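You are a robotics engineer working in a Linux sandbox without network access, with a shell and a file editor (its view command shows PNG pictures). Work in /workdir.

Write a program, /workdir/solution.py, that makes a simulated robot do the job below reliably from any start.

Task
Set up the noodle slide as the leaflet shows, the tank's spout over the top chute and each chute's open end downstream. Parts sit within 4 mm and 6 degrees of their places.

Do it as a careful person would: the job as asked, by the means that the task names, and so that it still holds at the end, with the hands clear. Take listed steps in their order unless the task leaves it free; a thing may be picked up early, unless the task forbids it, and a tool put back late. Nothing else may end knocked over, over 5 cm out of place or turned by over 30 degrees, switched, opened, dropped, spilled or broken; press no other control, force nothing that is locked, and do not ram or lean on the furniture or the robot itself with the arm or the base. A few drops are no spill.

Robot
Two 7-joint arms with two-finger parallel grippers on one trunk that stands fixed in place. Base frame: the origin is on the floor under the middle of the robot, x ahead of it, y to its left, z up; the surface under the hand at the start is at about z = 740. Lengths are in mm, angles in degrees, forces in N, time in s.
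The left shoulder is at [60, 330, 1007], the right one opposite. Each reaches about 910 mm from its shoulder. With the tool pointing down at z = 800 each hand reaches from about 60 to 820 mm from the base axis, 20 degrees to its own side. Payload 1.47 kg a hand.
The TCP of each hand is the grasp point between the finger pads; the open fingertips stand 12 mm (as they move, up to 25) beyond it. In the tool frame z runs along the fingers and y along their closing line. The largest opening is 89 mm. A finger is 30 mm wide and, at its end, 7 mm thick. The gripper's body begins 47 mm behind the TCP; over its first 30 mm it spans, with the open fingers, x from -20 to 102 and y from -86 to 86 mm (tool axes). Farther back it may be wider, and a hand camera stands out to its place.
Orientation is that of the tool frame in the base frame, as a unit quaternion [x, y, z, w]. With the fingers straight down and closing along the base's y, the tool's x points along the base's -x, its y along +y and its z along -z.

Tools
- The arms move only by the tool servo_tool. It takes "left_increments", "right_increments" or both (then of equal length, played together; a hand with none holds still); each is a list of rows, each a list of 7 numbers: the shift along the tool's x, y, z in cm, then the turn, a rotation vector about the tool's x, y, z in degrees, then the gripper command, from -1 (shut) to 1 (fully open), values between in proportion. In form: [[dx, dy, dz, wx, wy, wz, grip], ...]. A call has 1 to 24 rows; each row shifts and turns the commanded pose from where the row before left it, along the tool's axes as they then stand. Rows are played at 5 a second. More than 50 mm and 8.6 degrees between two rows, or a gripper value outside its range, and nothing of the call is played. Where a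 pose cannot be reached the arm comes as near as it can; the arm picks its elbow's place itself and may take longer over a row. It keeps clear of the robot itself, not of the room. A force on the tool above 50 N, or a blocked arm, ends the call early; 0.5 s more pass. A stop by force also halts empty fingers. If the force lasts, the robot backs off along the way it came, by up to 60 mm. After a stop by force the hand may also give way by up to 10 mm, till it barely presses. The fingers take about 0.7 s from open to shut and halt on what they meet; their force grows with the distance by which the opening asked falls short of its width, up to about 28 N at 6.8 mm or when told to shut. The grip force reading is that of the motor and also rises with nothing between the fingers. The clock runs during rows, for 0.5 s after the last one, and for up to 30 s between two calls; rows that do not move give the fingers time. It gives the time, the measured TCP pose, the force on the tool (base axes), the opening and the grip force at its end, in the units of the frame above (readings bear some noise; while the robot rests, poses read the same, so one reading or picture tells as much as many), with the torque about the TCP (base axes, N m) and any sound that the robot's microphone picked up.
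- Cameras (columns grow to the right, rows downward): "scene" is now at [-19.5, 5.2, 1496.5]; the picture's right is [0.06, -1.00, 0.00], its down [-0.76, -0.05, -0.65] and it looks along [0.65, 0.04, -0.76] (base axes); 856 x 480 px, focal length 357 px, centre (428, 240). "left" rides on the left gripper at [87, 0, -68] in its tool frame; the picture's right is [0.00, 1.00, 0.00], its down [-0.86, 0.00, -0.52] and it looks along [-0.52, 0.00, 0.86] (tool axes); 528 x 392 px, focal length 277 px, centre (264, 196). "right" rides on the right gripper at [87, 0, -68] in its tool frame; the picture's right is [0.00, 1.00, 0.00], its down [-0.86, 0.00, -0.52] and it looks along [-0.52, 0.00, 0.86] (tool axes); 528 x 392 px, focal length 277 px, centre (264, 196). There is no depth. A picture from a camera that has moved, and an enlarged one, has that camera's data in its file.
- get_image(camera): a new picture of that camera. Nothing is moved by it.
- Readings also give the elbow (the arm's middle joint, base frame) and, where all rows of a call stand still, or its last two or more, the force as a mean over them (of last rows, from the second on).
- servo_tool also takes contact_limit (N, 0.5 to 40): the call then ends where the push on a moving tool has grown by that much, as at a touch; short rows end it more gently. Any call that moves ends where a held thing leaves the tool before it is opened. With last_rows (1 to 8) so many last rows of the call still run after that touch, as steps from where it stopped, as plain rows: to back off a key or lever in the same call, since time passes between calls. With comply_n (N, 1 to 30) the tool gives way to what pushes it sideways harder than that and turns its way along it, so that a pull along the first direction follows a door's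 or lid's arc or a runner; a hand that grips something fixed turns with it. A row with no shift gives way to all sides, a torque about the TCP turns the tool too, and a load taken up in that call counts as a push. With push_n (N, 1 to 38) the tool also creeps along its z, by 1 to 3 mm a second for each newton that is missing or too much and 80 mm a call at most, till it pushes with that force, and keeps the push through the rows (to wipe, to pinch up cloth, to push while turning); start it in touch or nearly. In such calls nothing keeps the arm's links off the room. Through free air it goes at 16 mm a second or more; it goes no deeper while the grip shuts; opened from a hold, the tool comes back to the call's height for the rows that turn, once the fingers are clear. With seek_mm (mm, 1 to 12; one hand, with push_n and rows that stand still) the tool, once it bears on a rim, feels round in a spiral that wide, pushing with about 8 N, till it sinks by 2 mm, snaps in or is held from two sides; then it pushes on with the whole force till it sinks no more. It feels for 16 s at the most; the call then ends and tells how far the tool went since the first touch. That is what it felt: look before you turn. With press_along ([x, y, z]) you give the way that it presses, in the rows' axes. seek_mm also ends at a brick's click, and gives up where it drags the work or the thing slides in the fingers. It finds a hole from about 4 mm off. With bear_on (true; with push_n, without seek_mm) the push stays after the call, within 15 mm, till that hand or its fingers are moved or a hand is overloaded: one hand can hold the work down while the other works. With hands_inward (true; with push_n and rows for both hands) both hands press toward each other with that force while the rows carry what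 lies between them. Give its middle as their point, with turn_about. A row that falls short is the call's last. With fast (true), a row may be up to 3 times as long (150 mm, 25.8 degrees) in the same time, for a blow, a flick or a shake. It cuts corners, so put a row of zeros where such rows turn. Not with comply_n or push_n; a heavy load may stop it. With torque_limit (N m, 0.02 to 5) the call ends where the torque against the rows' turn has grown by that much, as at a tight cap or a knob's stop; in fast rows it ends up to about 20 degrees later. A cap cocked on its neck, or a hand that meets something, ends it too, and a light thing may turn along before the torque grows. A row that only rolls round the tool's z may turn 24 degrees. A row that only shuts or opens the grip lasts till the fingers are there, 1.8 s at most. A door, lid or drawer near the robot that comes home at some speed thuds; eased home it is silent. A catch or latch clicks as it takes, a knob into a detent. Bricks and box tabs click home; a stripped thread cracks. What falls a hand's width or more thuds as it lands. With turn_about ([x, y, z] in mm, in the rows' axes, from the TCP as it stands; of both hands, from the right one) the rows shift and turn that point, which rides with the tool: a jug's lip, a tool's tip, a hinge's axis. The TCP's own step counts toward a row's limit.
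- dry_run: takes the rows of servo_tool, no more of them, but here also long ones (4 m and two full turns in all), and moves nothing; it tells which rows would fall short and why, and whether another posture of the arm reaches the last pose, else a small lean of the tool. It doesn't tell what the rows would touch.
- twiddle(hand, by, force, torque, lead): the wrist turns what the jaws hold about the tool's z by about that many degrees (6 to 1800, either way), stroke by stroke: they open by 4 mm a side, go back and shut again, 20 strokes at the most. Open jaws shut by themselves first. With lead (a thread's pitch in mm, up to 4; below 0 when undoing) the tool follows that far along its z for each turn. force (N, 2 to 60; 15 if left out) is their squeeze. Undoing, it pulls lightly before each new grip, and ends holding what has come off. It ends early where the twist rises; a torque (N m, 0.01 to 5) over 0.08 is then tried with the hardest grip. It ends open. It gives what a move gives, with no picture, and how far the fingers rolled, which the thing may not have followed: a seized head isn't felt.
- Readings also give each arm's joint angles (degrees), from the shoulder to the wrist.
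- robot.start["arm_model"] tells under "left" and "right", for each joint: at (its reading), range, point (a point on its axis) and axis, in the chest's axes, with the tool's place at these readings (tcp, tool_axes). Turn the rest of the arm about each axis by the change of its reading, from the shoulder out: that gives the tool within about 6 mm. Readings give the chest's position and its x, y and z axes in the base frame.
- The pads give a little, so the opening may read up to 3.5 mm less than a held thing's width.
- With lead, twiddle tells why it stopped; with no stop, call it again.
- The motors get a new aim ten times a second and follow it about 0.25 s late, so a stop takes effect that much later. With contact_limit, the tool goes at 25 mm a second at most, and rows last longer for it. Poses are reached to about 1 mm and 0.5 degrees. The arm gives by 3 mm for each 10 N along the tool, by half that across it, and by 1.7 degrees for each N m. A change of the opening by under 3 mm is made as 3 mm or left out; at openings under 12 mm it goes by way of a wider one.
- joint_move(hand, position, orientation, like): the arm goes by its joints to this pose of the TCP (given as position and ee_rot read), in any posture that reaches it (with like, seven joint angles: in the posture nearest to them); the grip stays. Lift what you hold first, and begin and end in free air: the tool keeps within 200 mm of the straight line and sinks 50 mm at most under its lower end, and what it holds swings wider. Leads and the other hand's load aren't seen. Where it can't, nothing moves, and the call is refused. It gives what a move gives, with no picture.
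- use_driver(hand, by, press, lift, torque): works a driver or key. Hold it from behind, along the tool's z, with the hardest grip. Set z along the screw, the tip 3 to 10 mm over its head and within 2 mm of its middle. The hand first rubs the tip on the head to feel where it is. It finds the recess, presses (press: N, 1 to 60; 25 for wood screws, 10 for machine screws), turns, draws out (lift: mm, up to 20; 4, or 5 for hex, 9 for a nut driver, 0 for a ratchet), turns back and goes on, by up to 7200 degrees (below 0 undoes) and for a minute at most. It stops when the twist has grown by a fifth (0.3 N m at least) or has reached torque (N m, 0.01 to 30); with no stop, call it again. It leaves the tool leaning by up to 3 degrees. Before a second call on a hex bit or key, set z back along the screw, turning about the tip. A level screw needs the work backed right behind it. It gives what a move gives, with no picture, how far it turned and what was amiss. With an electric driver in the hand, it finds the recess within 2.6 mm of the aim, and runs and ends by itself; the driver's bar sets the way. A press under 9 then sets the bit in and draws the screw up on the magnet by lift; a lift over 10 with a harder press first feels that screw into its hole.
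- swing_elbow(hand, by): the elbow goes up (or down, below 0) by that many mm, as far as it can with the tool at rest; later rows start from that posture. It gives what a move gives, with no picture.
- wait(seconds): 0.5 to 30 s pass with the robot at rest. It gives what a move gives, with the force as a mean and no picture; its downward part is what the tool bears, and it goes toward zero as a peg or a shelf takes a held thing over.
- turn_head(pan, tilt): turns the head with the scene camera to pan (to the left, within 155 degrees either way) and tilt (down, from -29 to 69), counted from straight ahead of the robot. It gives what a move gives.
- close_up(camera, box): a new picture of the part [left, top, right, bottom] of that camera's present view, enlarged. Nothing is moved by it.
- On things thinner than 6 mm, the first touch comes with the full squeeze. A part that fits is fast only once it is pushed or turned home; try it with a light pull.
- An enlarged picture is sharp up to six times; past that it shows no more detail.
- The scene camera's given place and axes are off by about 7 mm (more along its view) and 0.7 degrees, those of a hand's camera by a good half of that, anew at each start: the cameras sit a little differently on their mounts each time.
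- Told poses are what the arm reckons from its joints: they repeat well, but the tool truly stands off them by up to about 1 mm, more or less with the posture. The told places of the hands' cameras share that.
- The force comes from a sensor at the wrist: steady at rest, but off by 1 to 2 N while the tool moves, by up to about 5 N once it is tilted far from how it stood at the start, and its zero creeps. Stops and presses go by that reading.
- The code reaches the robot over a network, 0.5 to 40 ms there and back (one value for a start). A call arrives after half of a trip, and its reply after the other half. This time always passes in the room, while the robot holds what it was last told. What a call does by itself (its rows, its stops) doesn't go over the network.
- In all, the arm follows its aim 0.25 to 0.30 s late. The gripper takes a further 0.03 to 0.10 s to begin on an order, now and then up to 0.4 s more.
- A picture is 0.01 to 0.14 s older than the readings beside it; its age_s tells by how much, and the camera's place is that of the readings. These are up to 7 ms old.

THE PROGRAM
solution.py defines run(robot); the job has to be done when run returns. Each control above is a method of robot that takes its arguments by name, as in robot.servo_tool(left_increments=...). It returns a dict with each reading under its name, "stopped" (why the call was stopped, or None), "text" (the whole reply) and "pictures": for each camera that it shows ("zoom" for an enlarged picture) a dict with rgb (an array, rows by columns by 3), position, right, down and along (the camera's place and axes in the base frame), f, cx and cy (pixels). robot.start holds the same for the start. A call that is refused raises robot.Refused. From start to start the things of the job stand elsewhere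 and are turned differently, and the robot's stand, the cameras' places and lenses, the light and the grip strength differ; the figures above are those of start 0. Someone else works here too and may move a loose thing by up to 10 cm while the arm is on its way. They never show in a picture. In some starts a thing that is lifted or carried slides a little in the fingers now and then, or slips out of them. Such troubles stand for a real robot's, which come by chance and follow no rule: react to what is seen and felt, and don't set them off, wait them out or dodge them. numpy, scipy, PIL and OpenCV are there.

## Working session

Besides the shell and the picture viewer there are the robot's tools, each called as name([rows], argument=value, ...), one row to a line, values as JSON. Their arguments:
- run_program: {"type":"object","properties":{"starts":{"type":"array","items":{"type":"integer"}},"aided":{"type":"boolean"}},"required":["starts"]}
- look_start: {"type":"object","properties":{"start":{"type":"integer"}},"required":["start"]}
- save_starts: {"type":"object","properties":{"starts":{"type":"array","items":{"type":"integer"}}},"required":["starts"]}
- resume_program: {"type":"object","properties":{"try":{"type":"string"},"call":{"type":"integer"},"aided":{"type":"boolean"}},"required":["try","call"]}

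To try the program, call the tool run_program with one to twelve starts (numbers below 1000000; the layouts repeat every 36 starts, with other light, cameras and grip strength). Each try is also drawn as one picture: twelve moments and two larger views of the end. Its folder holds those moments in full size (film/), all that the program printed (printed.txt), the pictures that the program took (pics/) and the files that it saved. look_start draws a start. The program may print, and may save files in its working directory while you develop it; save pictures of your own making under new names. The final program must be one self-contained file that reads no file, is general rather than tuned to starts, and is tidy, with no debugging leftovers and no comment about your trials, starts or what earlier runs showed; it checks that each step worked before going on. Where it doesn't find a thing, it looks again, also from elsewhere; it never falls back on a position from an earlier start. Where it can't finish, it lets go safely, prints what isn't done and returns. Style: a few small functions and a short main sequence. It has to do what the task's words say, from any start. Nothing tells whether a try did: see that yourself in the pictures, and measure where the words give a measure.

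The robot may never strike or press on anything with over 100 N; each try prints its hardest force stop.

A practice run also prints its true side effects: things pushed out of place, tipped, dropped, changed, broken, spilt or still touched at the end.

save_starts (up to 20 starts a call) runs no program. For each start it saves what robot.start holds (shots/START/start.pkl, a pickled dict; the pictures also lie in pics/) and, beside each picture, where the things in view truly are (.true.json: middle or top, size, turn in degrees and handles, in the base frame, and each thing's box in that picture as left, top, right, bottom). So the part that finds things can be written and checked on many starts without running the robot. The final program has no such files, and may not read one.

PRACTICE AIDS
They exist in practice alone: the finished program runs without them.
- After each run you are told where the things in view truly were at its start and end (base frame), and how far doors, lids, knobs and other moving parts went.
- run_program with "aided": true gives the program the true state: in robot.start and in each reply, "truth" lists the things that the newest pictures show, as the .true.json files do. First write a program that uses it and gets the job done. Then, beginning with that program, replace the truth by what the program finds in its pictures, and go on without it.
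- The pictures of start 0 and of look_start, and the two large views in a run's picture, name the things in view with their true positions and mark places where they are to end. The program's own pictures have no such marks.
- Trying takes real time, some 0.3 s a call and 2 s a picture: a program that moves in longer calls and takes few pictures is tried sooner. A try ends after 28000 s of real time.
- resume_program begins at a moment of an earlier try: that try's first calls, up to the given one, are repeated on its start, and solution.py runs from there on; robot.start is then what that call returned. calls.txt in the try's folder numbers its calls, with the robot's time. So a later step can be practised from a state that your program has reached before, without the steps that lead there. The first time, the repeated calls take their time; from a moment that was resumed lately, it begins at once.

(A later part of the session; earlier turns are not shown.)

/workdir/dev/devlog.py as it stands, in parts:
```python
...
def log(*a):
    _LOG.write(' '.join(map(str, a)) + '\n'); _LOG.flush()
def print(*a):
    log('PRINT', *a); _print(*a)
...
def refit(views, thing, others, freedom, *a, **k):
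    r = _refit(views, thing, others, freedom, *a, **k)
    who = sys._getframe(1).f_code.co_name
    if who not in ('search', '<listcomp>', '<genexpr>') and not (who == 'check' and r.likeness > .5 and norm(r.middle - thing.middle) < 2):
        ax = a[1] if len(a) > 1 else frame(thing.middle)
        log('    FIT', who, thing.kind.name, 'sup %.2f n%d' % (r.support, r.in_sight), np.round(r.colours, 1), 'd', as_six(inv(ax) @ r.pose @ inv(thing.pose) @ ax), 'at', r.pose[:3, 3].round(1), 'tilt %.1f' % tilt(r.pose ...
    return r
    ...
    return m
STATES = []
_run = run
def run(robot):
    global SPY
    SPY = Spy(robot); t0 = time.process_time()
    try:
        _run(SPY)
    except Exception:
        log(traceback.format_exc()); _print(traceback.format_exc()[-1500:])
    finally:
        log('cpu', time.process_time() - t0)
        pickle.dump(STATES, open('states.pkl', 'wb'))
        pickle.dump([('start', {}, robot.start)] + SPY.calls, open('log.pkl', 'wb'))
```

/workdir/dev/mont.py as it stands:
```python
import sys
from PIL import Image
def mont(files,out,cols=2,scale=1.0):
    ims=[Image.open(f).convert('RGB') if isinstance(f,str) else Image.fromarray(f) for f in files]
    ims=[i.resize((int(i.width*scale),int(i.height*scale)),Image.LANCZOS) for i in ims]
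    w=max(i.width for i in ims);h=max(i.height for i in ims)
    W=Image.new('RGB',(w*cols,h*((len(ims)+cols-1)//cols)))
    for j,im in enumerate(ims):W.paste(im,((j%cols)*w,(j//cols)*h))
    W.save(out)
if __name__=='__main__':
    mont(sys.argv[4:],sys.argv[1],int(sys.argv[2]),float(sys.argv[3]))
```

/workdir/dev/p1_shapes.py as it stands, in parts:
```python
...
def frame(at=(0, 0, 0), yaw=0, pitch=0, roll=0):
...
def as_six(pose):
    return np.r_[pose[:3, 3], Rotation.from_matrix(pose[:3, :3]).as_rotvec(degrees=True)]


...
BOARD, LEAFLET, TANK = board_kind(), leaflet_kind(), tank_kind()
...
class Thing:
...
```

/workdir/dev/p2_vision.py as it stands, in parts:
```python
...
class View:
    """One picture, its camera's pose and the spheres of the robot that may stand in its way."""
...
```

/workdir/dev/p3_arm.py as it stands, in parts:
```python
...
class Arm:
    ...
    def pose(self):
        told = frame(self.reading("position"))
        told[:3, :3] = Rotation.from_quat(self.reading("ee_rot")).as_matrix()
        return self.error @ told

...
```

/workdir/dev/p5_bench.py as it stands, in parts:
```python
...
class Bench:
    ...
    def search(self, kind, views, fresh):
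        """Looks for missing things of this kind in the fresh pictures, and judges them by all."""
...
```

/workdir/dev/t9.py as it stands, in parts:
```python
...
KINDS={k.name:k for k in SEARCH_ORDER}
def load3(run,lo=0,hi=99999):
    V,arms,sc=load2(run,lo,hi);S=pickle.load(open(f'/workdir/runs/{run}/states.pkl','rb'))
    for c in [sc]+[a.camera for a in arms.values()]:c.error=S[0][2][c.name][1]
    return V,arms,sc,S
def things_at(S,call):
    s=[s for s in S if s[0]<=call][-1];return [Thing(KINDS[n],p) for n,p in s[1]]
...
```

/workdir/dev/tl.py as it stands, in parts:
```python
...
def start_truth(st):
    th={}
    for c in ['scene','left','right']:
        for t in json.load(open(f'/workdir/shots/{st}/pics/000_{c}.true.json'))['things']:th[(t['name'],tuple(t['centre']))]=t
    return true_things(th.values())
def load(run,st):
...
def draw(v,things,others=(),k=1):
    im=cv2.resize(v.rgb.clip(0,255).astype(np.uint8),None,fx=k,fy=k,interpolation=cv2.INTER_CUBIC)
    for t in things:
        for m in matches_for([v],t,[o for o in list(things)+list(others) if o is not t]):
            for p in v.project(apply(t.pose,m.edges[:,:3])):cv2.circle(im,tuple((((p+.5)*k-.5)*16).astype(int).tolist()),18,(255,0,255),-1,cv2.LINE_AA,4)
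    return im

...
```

run_program(starts=[0,1,2,3,4,5], aided=true)

```text
start 0: the program ran to its end; ended at 397 s after 289 calls; force stops 0; side effects: none; picture: runs/010_start0/film.png
truly, at the start (base frame, mm): noodle slide board middle [580.0, 82.0, 754.0], turned -82.0 degrees; short bamboo post middle [706.0, -416.0, 784.0], turned 63.0 degrees; short bamboo post middle [751.0, -139.0, 784.0], turned 142.0 degrees; medium bamboo post middle [635.0, -306.0, 812.0], turned -95.0 degrees; medium bamboo post middle [631.0, -356.0, 812.0], turned -95.0 degrees; long bamboo post middle [693.0, -236.0, 834.0], turned -95.0 degrees; long bamboo post middle [689.0, -286.0, 834.0], turned -95.0 degrees; longest bamboo post middle [685.0, -336.0, 855.0], turned -95.0 degrees; long bamboo chute middle [778.0, 443.0, 766.0], turned -77.0 degrees; short bamboo chute middle [536.0, 504.0, 765.0], turned -94.0 degrees; long bamboo chute middle [447.0, 436.0, 766.0], turned 88.0 degrees; catch pail middle [539.0, -235.0, 762.0], turned -89.0 degrees; woven strainer middle [528.0, -423.0, 760.0], turned 7.0 degrees; dipping cup middle [437.0, -181.0, 765.0], turned 80.0 degrees; dipping cup middle [425.0, -284.0, 765.0], turned 149.0 degrees; bamboo water tank middle [643.0, 546.0, 775.0], turned 40.0 degrees
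truly, at the end (base frame, mm): noodle slide board middle [580.0, 82.0, 754.0], turned -82.0 degrees; short bamboo post middle [706.0, -416.0, 784.0], turned 63.0 degrees; short bamboo post middle [751.0, -139.0, 784.0], turned 142.0 degrees; medium bamboo post middle [635.0, -306.0, 812.0], turned -95.0 degrees; medium bamboo post middle [631.0, -356.0, 812.0], turned -95.0 degrees; long bamboo post middle [693.0, -236.0, 834.0], turned -95.0 degrees; long bamboo post middle [689.0, -286.0, 834.0], turned -95.0 degrees; longest bamboo post middle [685.0, -336.0, 855.0], turned -95.0 degrees; long bamboo chute middle [778.0, 443.0, 766.0], turned -77.0 degrees; short bamboo chute middle [536.0, 504.0, 765.0], turned -94.0 degrees; long bamboo chute middle [447.0, 436.0, 766.0], turned 88.0 degrees; catch pail middle [515.0, 192.0, 786.0], turned -24.0 degrees; woven strainer middle [516.0, 193.0, 803.0], turned 117.0 degrees; dipping cup middle [579.0, 100.0, 789.0], turned 59.0 degrees; dipping cup middle [589.0, 26.0, 789.0], turned -143.0 degrees; bamboo water tank middle [643.0, 546.0, 775.0], turned 40.0 degrees
the cup is not where it was
the short post is not where it was
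the short post is not where it was
the short post is not where it was
the short post is not where it was
Not in place: short post, short post, longest post, medium post, medium post, long post, long post, long chute, short chute, long chute, tank, lid

start 1: the program ran to its end; ended at 601 s after 507 calls; force stops 0; side effects: none; picture: runs/010_start1/film.png
truly, at the start (base frame, mm): noodle slide board middle [557.0, 10.0, 754.0], turned -88.0 degrees; short bamboo post middle [820.0, -308.0, 784.0], turned 165.0 degrees; short bamboo post middle [733.0, -114.0, 784.0], turned -69.0 degrees; medium bamboo post middle [649.0, -366.0, 812.0], turned -89.0 degrees; medium bamboo post middle [650.0, -416.0, 812.0], turned -89.0 degrees; long bamboo post middle [700.0, -291.0, 834.0], turned -89.0 degrees; long bamboo post middle [701.0, -341.0, 834.0], turned -89.0 degrees; longest bamboo post middle [702.0, -391.0, 855.0], turned -89.0 degrees; long bamboo chute middle [582.0, 246.0, 766.0], turned -179.0 degrees; short bamboo chute middle [544.0, 452.0, 765.0], turned 170.0 degrees; long bamboo chute middle [513.0, 318.0, 766.0], turned -175.0 degrees; catch pail middle [507.0, -299.0, 762.0], turned -92.0 degrees; woven strainer middle [492.0, -437.0, 760.0], turned 160.0 degrees; dipping cup middle [457.0, -583.0, 765.0], turned -136.0 degrees; dipping cup middle [377.0, -92.0, 765.0], turned 50.0 degrees; bamboo water tank middle [848.0, 315.0, 775.0], turned 89.0 degrees
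truly, at the end (base frame, mm): noodle slide board middle [557.0, 10.0, 754.0], turned -88.0 degrees; short bamboo post middle [820.0, -308.0, 784.0], turned 165.0 degrees; short bamboo post middle [499.0, -103.0, 790.0], turned -52.0 degrees; medium bamboo post middle [649.0, -366.0, 812.0], turned -89.0 degrees; medium bamboo post middle [615.0, -123.0, 812.0], turned -12.0 degrees; long bamboo post middle [700.0, -291.0, 834.0], turned -89.0 degrees; long bamboo post middle [701.0, -341.0, 834.0], turned -89.0 degrees; longest bamboo post middle [613.0, 162.0, 855.0], turned -56.0 degrees; long bamboo chute middle [582.0, 246.0, 766.0], turned -179.0 degrees; short bamboo chute middle [544.0, 452.0, 765.0], turned 170.0 degrees; long bamboo chute middle [513.0, 318.0, 766.0], turned -175.0 degrees; catch pail middle [504.0, 126.0, 786.0], turned -60.0 degrees; woven strainer middle [503.0, 126.0, 803.0], turned -65.0 degrees; dipping cup middle [559.0, 29.0, 789.0], turned -28.0 degrees; dipping cup middle [562.0, -46.0, 789.0], turned 81.0 degrees; bamboo water tank middle [848.0, 315.0, 775.0], turned 89.0 degrees
the short post is not seen in the hand
the right arm fell short
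the medium post is not where it was
the medium post is not where it was
the medium post is not where it was
Not in place: short post, medium post, long post, long post, long chute, short chute, long chute, tank, lid

start 2: the program ran to its end; ended at 341 s after 276 calls; force stops 0; side effects: none; picture: runs/010_start2/film.png
truly, at the start (base frame, mm): noodle slide board middle [577.0, 47.0, 754.0], turned -91.0 degrees; short bamboo post middle [410.0, 61.0, 784.0], turned 153.0 degrees; short bamboo post middle [460.0, -508.0, 784.0], turned 64.0 degrees; medium bamboo post middle [701.0, -347.0, 812.0], turned -87.0 degrees; medium bamboo post middle [703.0, -397.0, 812.0], turned -87.0 degrees; long bamboo post middle [749.0, -270.0, 834.0], turned -87.0 degrees; long bamboo post middle [751.0, -320.0, 834.0], turned -87.0 degrees; longest bamboo post middle [754.0, -369.0, 855.0], turned -87.0 degrees; long bamboo chute middle [561.0, 283.0, 766.0], turned -178.0 degrees; short bamboo chute middle [570.0, 571.0, 765.0], turned -140.0 degrees; long bamboo chute middle [496.0, 403.0, 766.0], turned -170.0 degrees; catch pail middle [538.0, -233.0, 762.0], turned -83.0 degrees; woven strainer middle [580.0, -408.0, 760.0], turned -91.0 degrees; dipping cup middle [401.0, -161.0, 765.0], turned 77.0 degrees; dipping cup middle [410.0, -329.0, 765.0], turned 42.0 degrees; bamboo water tank middle [682.0, 435.0, 775.0], turned 91.0 degrees
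truly, at the end (base frame, mm): noodle slide board middle [577.0, 47.0, 754.0], turned -91.0 degrees; short bamboo post middle [410.0, 61.0, 784.0], turned 153.0 degrees; short bamboo post middle [460.0, -508.0, 784.0], turned 64.0 degrees; medium bamboo post middle [701.0, -347.0, 812.0], turned -87.0 degrees; medium bamboo post middle [703.0, -397.0, 812.0], turned -87.0 degrees; long bamboo post middle [749.0, -270.0, 834.0], turned -87.0 degrees; long bamboo post middle [751.0, -320.0, 834.0], turned -87.0 degrees; longest bamboo post middle [754.0, -369.0, 855.0], turned -87.0 degrees; long bamboo chute middle [561.0, 283.0, 766.0], turned -178.0 degrees; short bamboo chute middle [570.0, 571.0, 765.0], turned -140.0 degrees; long bamboo chute middle [496.0, 403.0, 766.0], turned -170.0 degrees; catch pail middle [531.0, 165.0, 786.0], turned -23.0 degrees; woven strainer middle [530.0, 165.0, 803.0], turned -45.0 degrees; dipping cup middle [579.0, -8.0, 789.0], turned 107.0 degrees; dipping cup middle [580.0, 66.0, 789.0], turned 118.0 degrees; bamboo water tank middle [682.0, 435.0, 775.0], turned 91.0 degrees
the short post is not where it was
the short post is not where it was
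the short post is not where it was
the short post is not where it was
the short post is not where it was
Not in place: short post, short post, longest post, medium post, medium post, long post, long post, long chute, short chute, long chute, tank, lid

start 3: the program ran to its end; ended at 476 s after 418 calls; force stops 0; side effects: none; picture: runs/010_start3/film.png
truly, at the start (base frame, mm): noodle slide board middle [529.0, 124.0, 754.0], turned -91.0 degrees; short bamboo post middle [430.0, -378.0, 784.0], turned -155.0 degrees; short bamboo post middle [379.0, -12.0, 784.0], turned 159.0 degrees; medium bamboo post middle [642.0, -254.0, 812.0], turned -82.0 degrees; medium bamboo post middle [649.0, -303.0, 812.0], turned -82.0 degrees; long bamboo post middle [684.0, -172.0, 834.0], turned -82.0 degrees; long bamboo post middle [690.0, -222.0, 834.0], turned -82.0 degrees; longest bamboo post middle [697.0, -272.0, 855.0], turned -82.0 degrees; long bamboo chute middle [510.0, 398.0, 766.0], turned -174.0 degrees; short bamboo chute middle [411.0, 640.0, 765.0], turned 42.0 degrees; long bamboo chute middle [497.0, 486.0, 766.0], turned 180.0 degrees; catch pail middle [526.0, -144.0, 762.0], turned -94.0 degrees; woven strainer middle [473.0, -281.0, 760.0], turned 12.0 degrees; dipping cup middle [363.0, -107.0, 765.0], turned 121.0 degrees; dipping cup middle [350.0, -234.0, 765.0], turned 86.0 degrees; bamboo water tank middle [658.0, 575.0, 775.0], turned -48.0 degrees
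truly, at the end (base frame, mm): noodle slide board middle [529.0, 124.0, 754.0], turned -91.0 degrees; short bamboo post middle [430.0, -378.0, 784.0], turned -155.0 degrees; short bamboo post middle [379.0, -12.0, 784.0], turned 159.0 degrees; medium bamboo post middle [642.0, -254.0, 812.0], turned -82.0 degrees; medium bamboo post middle [649.0, -303.0, 812.0], turned -82.0 degrees; long bamboo post middle [684.0, -172.0, 834.0], turned -82.0 degrees; long bamboo post middle [690.0, -222.0, 834.0], turned -82.0 degrees; longest bamboo post middle [697.0, -272.0, 855.0], turned -82.0 degrees; long bamboo chute middle [510.0, 398.0, 766.0], turned -174.0 degrees; short bamboo chute middle [411.0, 640.0, 765.0], turned 42.0 degrees; long bamboo chute middle [497.0, 486.0, 766.0], turned 180.0 degrees; catch pail middle [749.0, 482.0, 762.0], turned -56.0 degrees; woven strainer middle [473.0, -281.0, 760.0], turned 12.0 degrees; dipping cup middle [363.0, -107.0, 765.0], turned 121.0 degrees; dipping cup middle [350.0, -234.0, 765.0], turned 86.0 degrees; bamboo water tank middle [658.0, 575.0, 775.0], turned -48.0 degrees
the pail does not go into its seat
the pail does not go into its seat
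the pail does not go into its seat
the pail does not go into its seat
the pail does not go into its seat
Not in place: pail, strainer, cup, cup, short post, short post, longest post, medium post, medium post, long post, long post, long chute, short chute, long chute, tank, lid

start 4: the program ran to its end; ended at 425 s after 300 calls; force stops 0; side effects: none; picture: runs/010_start4/film.png
truly, at the start (base frame, mm): noodle slide board middle [531.0, 94.0, 754.0], turned 177.0 degrees; short bamboo post middle [714.0, -203.0, 784.0], turned 25.0 degrees; short bamboo post middle [724.0, -110.0, 784.0], turned -176.0 degrees; medium bamboo post middle [581.0, -197.0, 812.0], turned -90.0 degrees; medium bamboo post middle [581.0, -247.0, 812.0], turned -90.0 degrees; long bamboo post middle [634.0, -122.0, 834.0], turned -90.0 degrees; long bamboo post middle [633.0, -172.0, 834.0], turned -90.0 degrees; longest bamboo post middle [633.0, -222.0, 855.0], turned -90.0 degrees; long bamboo chute middle [471.0, 329.0, 766.0], turned 145.0 degrees; short bamboo chute middle [440.0, 550.0, 765.0], turned 180.0 degrees; long bamboo chute middle [552.0, 474.0, 766.0], turned -176.0 degrees; catch pail middle [480.0, -116.0, 762.0], turned -76.0 degrees; woven strainer middle [562.0, -358.0, 760.0], turned -161.0 degrees; dipping cup middle [367.0, -98.0, 765.0], turned -73.0 degrees; dipping cup middle [360.0, -251.0, 765.0], turned -174.0 degrees; bamboo water tank middle [590.0, 587.0, 775.0], turned 100.0 degrees
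truly, at the end (base frame, mm): noodle slide board middle [531.0, 94.0, 754.0], turned 177.0 degrees; short bamboo post middle [714.0, -203.0, 784.0], turned 25.0 degrees; short bamboo post middle [724.0, -110.0, 784.0], turned -176.0 degrees; medium bamboo post middle [581.0, -197.0, 812.0], turned -90.0 degrees; medium bamboo post middle [581.0, -247.0, 812.0], turned -90.0 degrees; long bamboo post middle [634.0, -122.0, 834.0], turned -90.0 degrees; long bamboo post middle [633.0, -172.0, 834.0], turned -90.0 degrees; longest bamboo post middle [633.0, -222.0, 855.0], turned -90.0 degrees; long bamboo chute middle [471.0, 329.0, 766.0], turned 145.0 degrees; short bamboo chute middle [440.0, 550.0, 765.0], turned 180.0 degrees; long bamboo chute middle [552.0, 474.0, 766.0], turned -176.0 degrees; catch pail middle [651.0, 138.0, 786.0], turned -50.0 degrees; woven strainer middle [651.0, 139.0, 803.0], turned -133.0 degrees; dipping cup middle [475.0, 95.0, 789.0], turned -76.0 degrees; dipping cup middle [549.0, 92.0, 789.0], turned -147.0 degrees; bamboo water tank middle [590.0, 587.0, 775.0], turned 100.0 degrees
the short post is not where it was
the short post is not where it was
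the short post is not where it was
the short post is not where it was
the short post is not where it was
Not in place: short post, short post, longest post, medium post, medium post, long post, long post, long chute, short chute, long chute, tank, lid

start 5: the program ran to its end; ended at 441 s after 313 calls; force stops 0; side effects: none; picture: runs/010_start5/film.png
truly, at the start (base frame, mm): noodle slide board middle [560.0, 146.0, 754.0], turned -96.0 degrees; short bamboo post middle [573.0, -357.0, 784.0], turned 174.0 degrees; short bamboo post middle [650.0, -369.0, 784.0], turned 78.0 degrees; medium bamboo post middle [634.0, -197.0, 812.0], turned -91.0 degrees; medium bamboo post middle [633.0, -247.0, 812.0], turned -91.0 degrees; long bamboo post middle [687.0, -123.0, 834.0], turned -91.0 degrees; long bamboo post middle [686.0, -173.0, 834.0], turned -91.0 degrees; longest bamboo post middle [685.0, -223.0, 855.0], turned -91.0 degrees; long bamboo chute middle [514.0, 402.0, 766.0], turned -172.0 degrees; short bamboo chute middle [347.0, 435.0, 765.0], turned 92.0 degrees; long bamboo chute middle [702.0, 533.0, 766.0], turned 169.0 degrees; catch pail middle [507.0, -177.0, 762.0], turned -83.0 degrees; woven strainer middle [482.0, -357.0, 760.0], turned 98.0 degrees; dipping cup middle [366.0, 76.0, 765.0], turned -81.0 degrees; dipping cup middle [370.0, -74.0, 765.0], turned -39.0 degrees; bamboo water tank middle [457.0, 521.0, 775.0], turned 170.0 degrees
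truly, at the end (base frame, mm): noodle slide board middle [560.0, 146.0, 754.0], turned -96.0 degrees; short bamboo post middle [486.0, 42.0, 790.0], turned -150.0 degrees; short bamboo post middle [650.0, -369.0, 784.0], turned 78.0 degrees; medium bamboo post middle [634.0, -197.0, 812.0], turned -91.0 degrees; medium bamboo post middle [633.0, -247.0, 812.0], turned -91.0 degrees; long bamboo post middle [687.0, -123.0, 834.0], turned -91.0 degrees; long bamboo post middle [686.0, -173.0, 834.0], turned -91.0 degrees; longest bamboo post middle [685.0, -223.0, 855.0], turned -91.0 degrees; long bamboo chute middle [514.0, 402.0, 766.0], turned -172.0 degrees; short bamboo chute middle [347.0, 435.0, 765.0], turned 92.0 degrees; long bamboo chute middle [702.0, 533.0, 766.0], turned 169.0 degrees; catch pail middle [524.0, 268.0, 786.0], turned -75.0 degrees; woven strainer middle [524.0, 269.0, 803.0], turned 165.0 degrees; dipping cup middle [564.0, 164.0, 789.0], turned -58.0 degrees; dipping cup middle [557.0, 90.0, 789.0], turned -31.0 degrees; bamboo water tank middle [457.0, 521.0, 775.0], turned 170.0 degrees
the short post is not where it was
the medium post is not where it was
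the medium post is not where it was
the medium post is not where it was
the medium post is not where it was
Not in place: short post, longest post, medium post, medium post, long post, long post, long chute, short chute, long chute, tank, lid
```

```bash
cd /workdir; for s in 0 2 5; do grep -A3 "MOVE .* post" runs/010_start$s/log.txt >/dev/null; grep -E "FIT follow_thing .* post|MOVE .* post" runs/010_start$s/log.txt | head -5| cut -c1-170; done; grep -v "^  c" runs/010_start3/log.txt | grep -v "get_ready\|both_views" | cut -c1-170 | head -30
```

```text
MOVE short post right cost 1 sink 18 [  -8.  647. -198.   -7.   -0.    0.] [533.  -35.6 746. ] cpu 43
    FIT follow_thing short post sup 0.64 n94 [0.5 0.6] d [ 3.9  -1.11  0.2   0.    0.    0.  ] at [ 705.5 -417.6  740.1] tilt 0.0
    FIT follow_thing short post sup 0.33 n90 [0.2 0.5] d [ 0.04  0.33 -0.76  0.    0.    0.  ] at [ 705.6 -417.2  739.3] tilt 0.0
MOVE short post right cost 1 sink 18 [  -8.  650. -199.   -7.   -0.    0.] [533.  -35.6 746. ] cpu 46
    FIT follow_thing short post sup 0.65 n94 [0.5 0.8] d [1.33 0.2  0.42 0.   0.   0.  ] at [ 705.  -417.4  738.6] tilt 0.0
MOVE short post right cost 0 sink 18 [ -24.  439. -198.   -6.   -0.    0.] [514.8 -62.5 746. ] cpu 40
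    FIT follow_thing short post sup 0.74 n94 [0.6 0.8] d [-0.48  0.02  0.1   0.    0.    0.  ] at [ 460.9 -507.4  739.7] tilt 0.0
    FIT follow_thing short post sup 0.33 n91 [0.3 0.7] d [-0.38  0.22 -0.49  0.    0.    0.  ] at [ 460.5 -507.1  739.3] tilt 0.0
MOVE short post right cost 0 sink 18 [ -24.  439. -198.   -6.   -0.    0.] [514.8 -62.5 746. ] cpu 44
    FIT follow_thing short post sup 0.77 n94 [0.7 0.9] d [-0.36  0.03 -0.06  0.    0.    0.  ] at [ 460.8 -507.2  739.9] tilt 0.0
MOVE short post right cost 1 sink 18 [  -3.  507. -198.    3.   -0.    0.] [485.4  43.5 746. ] cpu 42
    FIT follow_thing short post sup 0.66 n94 [0.8 0.9] d [ 6.73 -2.65  0.03  0.    0.    0.  ] at [ 573.1 -359.4  739.8] tilt 0.0
    FIT follow_thing short post sup 0.43 n91 [0.3 0.8] d [-0.13  0.53 -1.11  0.    0.    0.  ] at [ 573.  -358.9  738.7] tilt 0.0
MOVE short post right cost 1 sink 18 [  -3.  510. -201.    3.   -0.    0.] [485.4  43.5 746. ] cpu 46
    FIT follow_thing short post sup 0.63 n94 [0.7 1. ] d [ 1.97 -0.51  0.5   0.    0.    0.  ] at [ 571.4 -359.1  736.9] tilt 0.0
MOVE pail left cost 1 sink 5 [ -42.  662. -217.   -3.   -0.    0.] [483.9 244.7 764. ] cpu 39
    FIT follow_thing pail sup 1.00 n65 [1.] d [ 2.69 -1.47  0.2   0.    0.    0.  ] at [ 523.9 -144.3  740.9] tilt 0.0
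    FIT follow_thing pail sup 0.93 n57 [1.] d [-0.11  0.23 -0.26  0.    0.    0.  ] at [ 523.8 -144.1  740.7] tilt 0.0
      T [('catch pail', (525.0, -144.0, 763.0), -96.0, 1)]
      T [('catch pail', (525.0, -143.0, 793.0), -96.0, 3)]
      T [('catch pail', (525.0, -143.0, 792.0), -96.0, 3)]
    FIT measure_load pail sup 0.93 n115 [0.9] d [-0.86  1.23 -1.34  2.09  0.12  0.69] at [ 521.9 -141.3  770.6] tilt 2.6
      T [('catch pail', (526.0, -144.0, 817.0), -96.0, 3)]
      T [('catch pail', (487.0, 246.0, 819.0), -51.0, 1)]
      T [('catch pail', (488.0, 245.0, 798.0), -51.0, 1)]
    FIT measure_load pail sup 0.88 n113 [0.8] d [ 0.3   0.65 -0.26  0.46 -0.27 -0.27] at [488.3 247.3 775.7] tilt 0.8
      T [('catch pail', (484.0, 243.0, 799.0), -51.0, 0)]
    FIT measure_load pail sup 0.87 n113 [0.8] d [ 0.19 -1.19 -1.29  0.39  0.22 -0.13] at [482.5 242.2 778.5] tilt 0.1
      T [('catch pail', (485.0, 245.0, 798.0), -52.0, 1)]
      T [('catch pail', (486.0, 246.0, 798.0), -52.0, 0)]
      T [('catch pail', (485.0, 246.0, 797.0), -52.0, 0)]
    FIT measure_load pail sup 0.85 n115 [0.8] d [ 0.05  0.49  0.21  0.07 -0.03 -0.04] at [483.3 244.7 776.5] tilt 0.3
      T [('catch pail', (485.0, 246.0, 798.0), -51.0, 0)]
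      T [('catch pail', (485.0, 245.0, 798.0), -52.0, 1)]
      T [('catch pail', (486.0, 246.0, 792.0), -52.0, 1)]
      T [('catch pail', (485.0, 247.0, 798.0), -52.0, 1)]
    FIT measure_load pail sup 0.85 n114 [0.8] d [-0.14 -0.24 -0.02  0.01 -0.19  0.12] at [483.6 245.7 777. ] tilt 0.4
      T [('catch pail', (486.0, 246.0, 798.0), -51.0, 0)]
      T [('catch pail', (486.0, 245.0, 798.0), -51.0, 1)]
      T [('catch pail', (485.0, 245.0, 799.0), -52.0, 1)]
      T [('catch pail', (485.0, 246.0, 792.0), -52.0, 1)]
      T [('catch pail', (485.0, 245.0, 797.0), -52.0, 0)]
      T [('catch pail', (485.0, 245.0, 797.0), -52.0, 1)]
    FIT measure_load pail sup 0.89 n115 [0.8] d [ 0.02  0.15  0.14 -0.04  0.18 -0.01] at [483.7 243.7 776.3] tilt 0.3
      T [('catch pail', (485.0, 246.0, 798.0), -51.0, 0)]
```

```bash
cd /workdir/dev; cat > ov.py <<'E'
"ov.py run regex [max] [half]: overlays for FIT lines of a log (start pose magenta = fitted pose)"
from tl import *
import re
from t9 import KINDS,crop
def fits(run):
    return pickle.load(open(f'/workdir/runs/{run}/fits.pkl','rb'))
E
python3 - <<'E'
s=open('/workdir/dev/devlog.py').read()
s=s.replace("""        log('    FIT', who,""","""        FITS.append(dict(who=who, call=len(SPY.calls), kind=thing.kind.name, start=thing.pose.copy(), pose=r.pose.copy(), others=[(t.kind.name, t.pose.copy()) for t in others], views=[(v.call, v.shift.copy(), v.camera.name, v.camera.error.copy(), v.balls) for v in views], args=(freedom, a, k), likeness=r.likeness))
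        log('    FIT%d' % (len(FITS) - 1), who,""")
s=s.replace("STATES = []\n","""STATES = []; FITS = []
_init = View.__init__
def init(self, *a):
    _init(self, *a); self.call = len(SPY.calls)
View.__init__ = init
""")
s=s.replace("        pickle.dump(STATES,","        pickle.dump(FITS, open('fits.pkl', 'wb'))\n        pickle.dump(STATES,")
open('/workdir/dev/devlog.py','w').write(s)
E
cat > t13.py <<'E'
from t9 import *
import re
out=[]
for st in (0,2,4,5,1):
    run=f'010_start{st}';L=open(f'/workdir/runs/{run}/log.txt').read().split('\n');n=0
    for i,l in enumerate(L):
        if 'FIT follow_thing' in l and 'post' in l and float(l.split('sup ')[1][:4])<.55 and n<3:
            n+=1;c=int(re.search(r'c(\d+)',L[i-1]).group(1));V,arms,sc,S=load3(run,c,c);v=V[0]
            th=things_at(S,c);p=np.array([float(x) for x in l.split(' at [')[1].split(']')[0].split()])
            t=min(th,key=lambda t:norm(t.pose[:3,3]-p));im=draw(v,[t],[o for o in th if o is not t]);out.append(im);print(st,c,l[:130])
mont(out[:12],'/workdir/pics/m.png',3)
E
python3 t13.py
```

```text
0 220     FIT follow_thing short post sup 0.33 n90 [0.2 0.5] d [ 0.04  0.33 -0.76  0.    0.    0.  ] at [ 705.6 -417.2  739.3] tilt 0.0
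0 239     FIT follow_thing short post sup 0.34 n91 [0.2 0.5] d [-0.27  0.45  0.07  0.    0.    0.  ] at [ 704.7 -416.9  738.7] tilt 0.0
0 258     FIT follow_thing short post sup 0.29 n90 [0.2 0.4] d [-0.27  0.24  0.15  0.    0.    0.  ] at [ 704.6 -416.9  738.8] tilt 0.0
2 189     FIT follow_thing short post sup 0.33 n91 [0.3 0.7] d [-0.38  0.22 -0.49  0.    0.    0.  ] at [ 460.5 -507.1  739.3] tilt 0.0
2 208     FIT follow_thing short post sup 0.34 n91 [0.2 0.6] d [-0.09 -0.14 -0.71  0.    0.    0.  ] at [ 460.7 -507.3  739.1] tilt 0.0
2 227     FIT follow_thing short post sup 0.33 n91 [0.2 0.5] d [-0.48  0.45 -0.72  0.    0.    0.  ] at [ 460.5 -507.2  739.1] tilt 0.0
4 210     FIT follow_thing short post sup 0.45 n91 [0.2 0.8] d [-0.52  0.12 -0.32  0.    0.    0.  ] at [ 712.5 -201.2  739.3] tilt 0.0
4 229     FIT follow_thing short post sup 0.42 n91 [0.2 0.8] d [-0.35  0.16 -0.3   0.    0.    0.  ] at [ 712.5 -201.1  739.4] tilt 0.0
4 249     FIT follow_thing short post sup 0.45 n91 [0.2 0.8] d [-0.73 -0.04 -0.27  0.    0.    0.  ] at [ 712.4 -201.3  739.5] tilt 0.0
5 188     FIT follow_thing short post sup 0.43 n91 [0.3 0.8] d [-0.13  0.53 -1.11  0.    0.    0.  ] at [ 573.  -358.9  738.7] tilt 0.0
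5 207     FIT follow_thing short post sup 0.44 n91 [0.3 0.9] d [-0.93  0.14  0.49  0.    0.    0.  ] at [ 570.5 -358.9  737.4] tilt 0.0
5 242     FIT follow_thing medium post sup 0.37 n82 [0.  0.5 0.4] d [ 0.35 -0.01 -0.23  0.    0.    0.  ] at [ 634.  -247.4  745.5] tilt
1 256     FIT follow_thing short post sup 0.51 n91 [0.3 0.9] d [-0.18 -0.07 -0.12  0.    0.    0.  ] at [ 390.7 -123.3  739.5] tilt 0.0
```

View /workdir/pics/m.png

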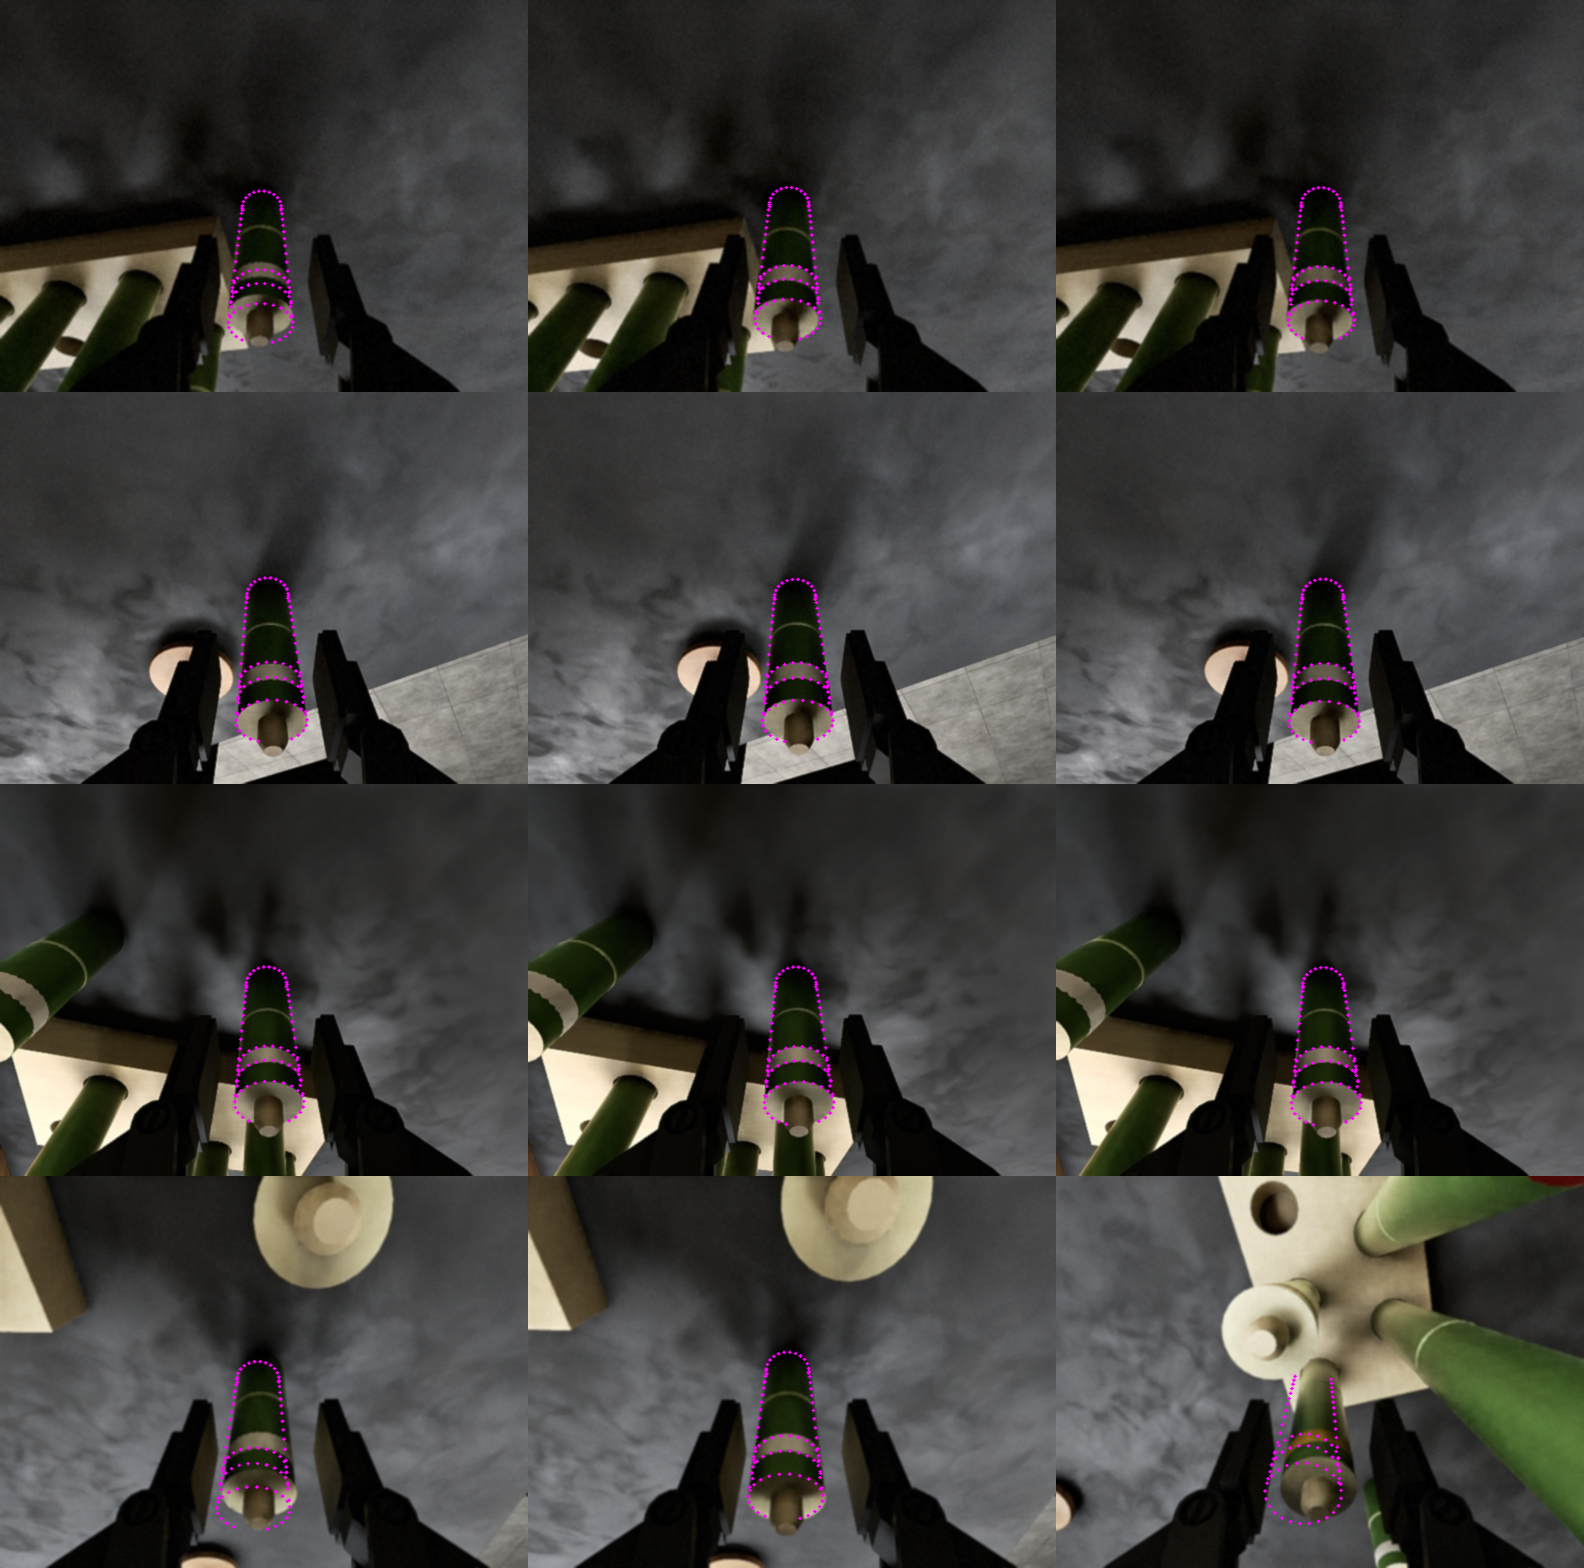

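```bash
cd /workdir; grep "both_views" runs/010_start3/log.txt | head -8 | cut -c1-170; grep "get_ready board" runs/010_start3/log.txt | cut -c1-170; cd dev; cat > t14.py <<'E'
from t9 import *
for st in range(6):
    S=pickle.load(open(f'/workdir/runs/010_start{st}/states.pkl','rb'));T=start_truth(st);B=[t for t in T if t.kind is BOARD][0]
    b=S[0][1][0][1];print(st,'board err',as_six(inv(B.pose)@b),{k:as_six(v[1]) for k,v in S[0][2].items()})
E
python3 t14.py
```

```text
    FIT both_views board sup 0.96 n111 [1.  0.8 1. ] d [ 1.57 -0.79 -0.21  0.05  0.02 -0.09] at [531.  124.8 740. ] tilt 0.1
    FIT both_views board sup 1.00 n188 [1. 1. 1.] d [-0.02  0.    0.    0.    0.   -0.  ] at [529.1 125.5 740. ] tilt 0.0
    FIT both_views board sup 0.65 n31 [] d [-2.14 -3.73  0.45 -0.3   0.13 -0.07] at [526.6 121.5 741. ] tilt 0.3
    FIT both_views board sup 0.97 n268 [1.  0.8 1.  1.  1. ] d [-0.07 -0.03  0.    0.    0.    0.01] at [529.  125.5 740. ] tilt 0.0
    FIT both_views board sup 0.79 n19 [] d [-0.75 -3.25 -0.55 -0.17  0.03 -0.11] at [528.  122.  739.8] tilt 0.2
    FIT both_views board sup 0.98 n266 [1.  0.8 1.  1.  1. ] d [-0.09 -0.03  0.    0.    0.    0.01] at [529.  125.5 740. ] tilt 0.0
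    FIT both_views board sup 0.95 n19 [] d [-1.86 -3.55  0.88 -0.34  0.09 -0.17] at [526.7 121.5 741.5] tilt 0.4
    FIT both_views board sup 0.98 n265 [1. 1. 1. 1. 1.] d [-0.11 -0.02  0.    0.    0.    0.02] at [529.  125.5 740. ] tilt 0.0
    FIT get_ready board sup 0.78 n344 [1.  0.1 1.  1.  1. ] d [ 4.49 -3.15 -2.06  0.28  0.38  1.52] at [532.4 136.9 737.9] tilt 0.5
    FIT get_ready board sup 0.25 n344 [1.  0.  0.  0.4 0. ] d [ 4.41 -2.99 -2.13  0.23  0.49  1.58] at [532.3 137.1 737.9] tilt 0.5
    FIT get_ready board sup 0.15 n344 [0.7 0.2 0.2 0.3 0. ] d [-5.29 -3.26  7.68  0.79 -0.14  1.96] at [514.7 248.9 747.7] tilt 0.8
    FIT get_ready board sup 0.31 n344 [0.6 0.  0.  0.  0.7] d [-9.85 -1.31  5.05  0.47  0.33  0.59] at [790.1 162.8 745. ] tilt 0.6
    FIT get_ready board sup 1.00 n344 [1. 1. 1. 1. 1.] d [-0.97 -0.2   2.05  0.08 -0.48  0.02] at [531.5 136.7 740. ] tilt 0.4
0 board err [ 0.19 -0.44  0.    0.    0.   -0.24] {'scene': array([ -6.47,   5.65, -10.62,   0.39,   0.24,  -0.16]), 'left': array([ 4.28, -3.73, -3.63,  0.05, -0.15,  0.1 ]), 'right': array([ 1.03, -2.11, -6.18,  0.07, -0.12,  0.08])}
1 board err [0.59 0.09 0.   0.   0.   0.18] {'scene': array([-2.37,  0.77, -6.42, -0.19, -0.46,  0.21]), 'left': array([-0.53,  5.77, -2.68,  0.08,  0.09,  0.3 ]), 'right': array([ 1.41, -0.78, -7.19, -0.03, -0.35,  0.24])}
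2 board err [-0.04  0.59  0.    0.    0.    0.58] {'scene': array([  7.58, -10.93,  -2.99,  -0.21,   0.1 ,  -0.73]), 'left': array([-1.85, -1.5 ,  3.67, -0.15, -0.41, -0.55]), 'right': array([-1.81, -2.73,  0.44, -0.05,  0.02, -0.2 ])}
3 board err [-1.54  0.02  0.    0.    0.   -0.37] {'scene': array([-2.31,  1.33, -3.45, -0.1 ,  0.86,  0.47]), 'left': array([ 2.21,  1.96, -2.21, -0.38, -0.71,  1.1 ]), 'right': array([ 0.83,  1.88, -3.27, -0.27, -0.78,  0.74])}
4 board err [ 0.   -0.87  0.    0.    0.    0.37] {'scene': array([-1.82, -1.69, -0.36,  0.54, -0.48,  0.38]), 'left': array([-2.89,  1.14,  5.61,  0.33,  0.13,  0.21]), 'right': array([-1.61,  1.91, -0.83,  0.34,  0.07,  0.28])}
5 board err [ 0.57 -0.06  0.    0.    0.   -0.75] {'scene': array([ -6.63,  -0.16, -16.69,   0.57,   0.01,   1.01]), 'left': array([ 3.34, -3.65, -1.76, -0.28, -0.16,  0.11]), 'right': array([ 2.52,  3.29,  6.86, -0.05, -0.56,  0.84])}
```

```bash
cd /workdir/dev; cat > t15.py <<'E'
from t9 import *
for st in (3,5,0):
    V,arms,sc,S=load3(f'010_start{st}',0,40);b=Thing(BOARD,S[0][1][0][1]);print(st)
    for v in V:
        if v.camera.name!='scene':
            r=refit([v],b,[],(3,3,3,1,1,1),(5,3,2,1.2));r0=refit([v],b,[],(0,0,0,0,0,0),(1.2,))
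            print('  ',v.call,v.camera.name,'sup %.2f / %.2f'%(r0.support,r.support),r.in_sight,as_six(r.pose@inv(b.pose)@frame(b.middle))[3:],r.middle-b.middle)
E
python3 t15.py; python3 - <<'E'
import json
print(json.load(open('/workdir/shots/3/pics/000_left.json')))
print(json.load(open('/workdir/shots/3/pics/000_left.true.json')).keys())
E
```

```text
3
   11 left sup 0.81 / 0.91 344 [ 0.1  -0.23 -0.03] [-0.39 -2.64 -1.32]
   15 left sup 0.98 / 1.00 344 [ 0.39 -0.39  0.03] [ 0.41 -0.89 -0.7 ]
   19 left sup 0.98 / 0.99 338 [-0.03  0.27 -0.08] [0.35 0.12 0.07]
   29 right sup 0.96 / 0.97 338 [ 0.08 -0.14  0.02] [-0.01 -0.25  0.51]
   33 right sup 0.94 / 1.00 339 [0.32 0.39 0.28] [-1.01  0.08 -0.06]
   37 right sup 0.99 / 0.99 344 [-0.01 -0.    0.02] [-0.06  0.37  0.01]
5
   11 left sup 0.91 / 0.94 344 [-0.13 -0.17 -0.  ] [0.04 1.07 0.55]
   15 left sup 0.95 / 0.99 338 [-0.01 -0.01 -0.04] [0.45 0.14 1.14]
   19 left sup 0.82 / 1.00 344 [ 0.13  0.24 -0.02] [-0.03  0.86  1.22]
   28 right sup 0.99 / 0.98 340 [-0.13 -0.17 -0.08] [ 0.2  -0.35 -0.08]
   32 right sup 1.00 / 1.00 328 [0.03 0.17 0.08] [-0.39 -0.54 -0.42]
   36 right sup 0.99 / 0.98 344 [ 0.02  0.01 -0.02] [-0.26 -0.04 -0.14]
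0
   11 left sup 0.93 / 0.93 344 [-0.04 -0.04 -0.05] [0.04 0.71 0.44]
   15 left sup 0.99 / 1.00 344 [ 0.08 -0.2   0.01] [0.44 0.06 1.  ]
   19 left sup 0.92 / 0.99 344 [-0.02 -0.   -0.04] [-0.05  0.65  0.96]
   27 right sup 0.99 / 0.99 344 [-0.12 -0.04 -0.08] [-0.1  -0.09 -0.81]
   31 right sup 1.00 / 1.00 343 [ 0.07 -0.14  0.04] [-0.16 -0.37 -0.4 ]
   35 right sup 0.95 / 0.96 344 [ 0.1  -0.    0.02] [-0.47 -0.17  0.06]
{'position': [336.6, 294.6, 1077.6], 'right': [-0.0034, 1.0, 0.001], 'down': [0.8559, 0.0024, 0.5171], 'along': [0.5171, 0.0026, -0.8559], 'f': 276.6, 'cx': 264.0, 'cy': 196.0, 'age_s': 0.117}
dict_keys(['time_s', 'things'])
```

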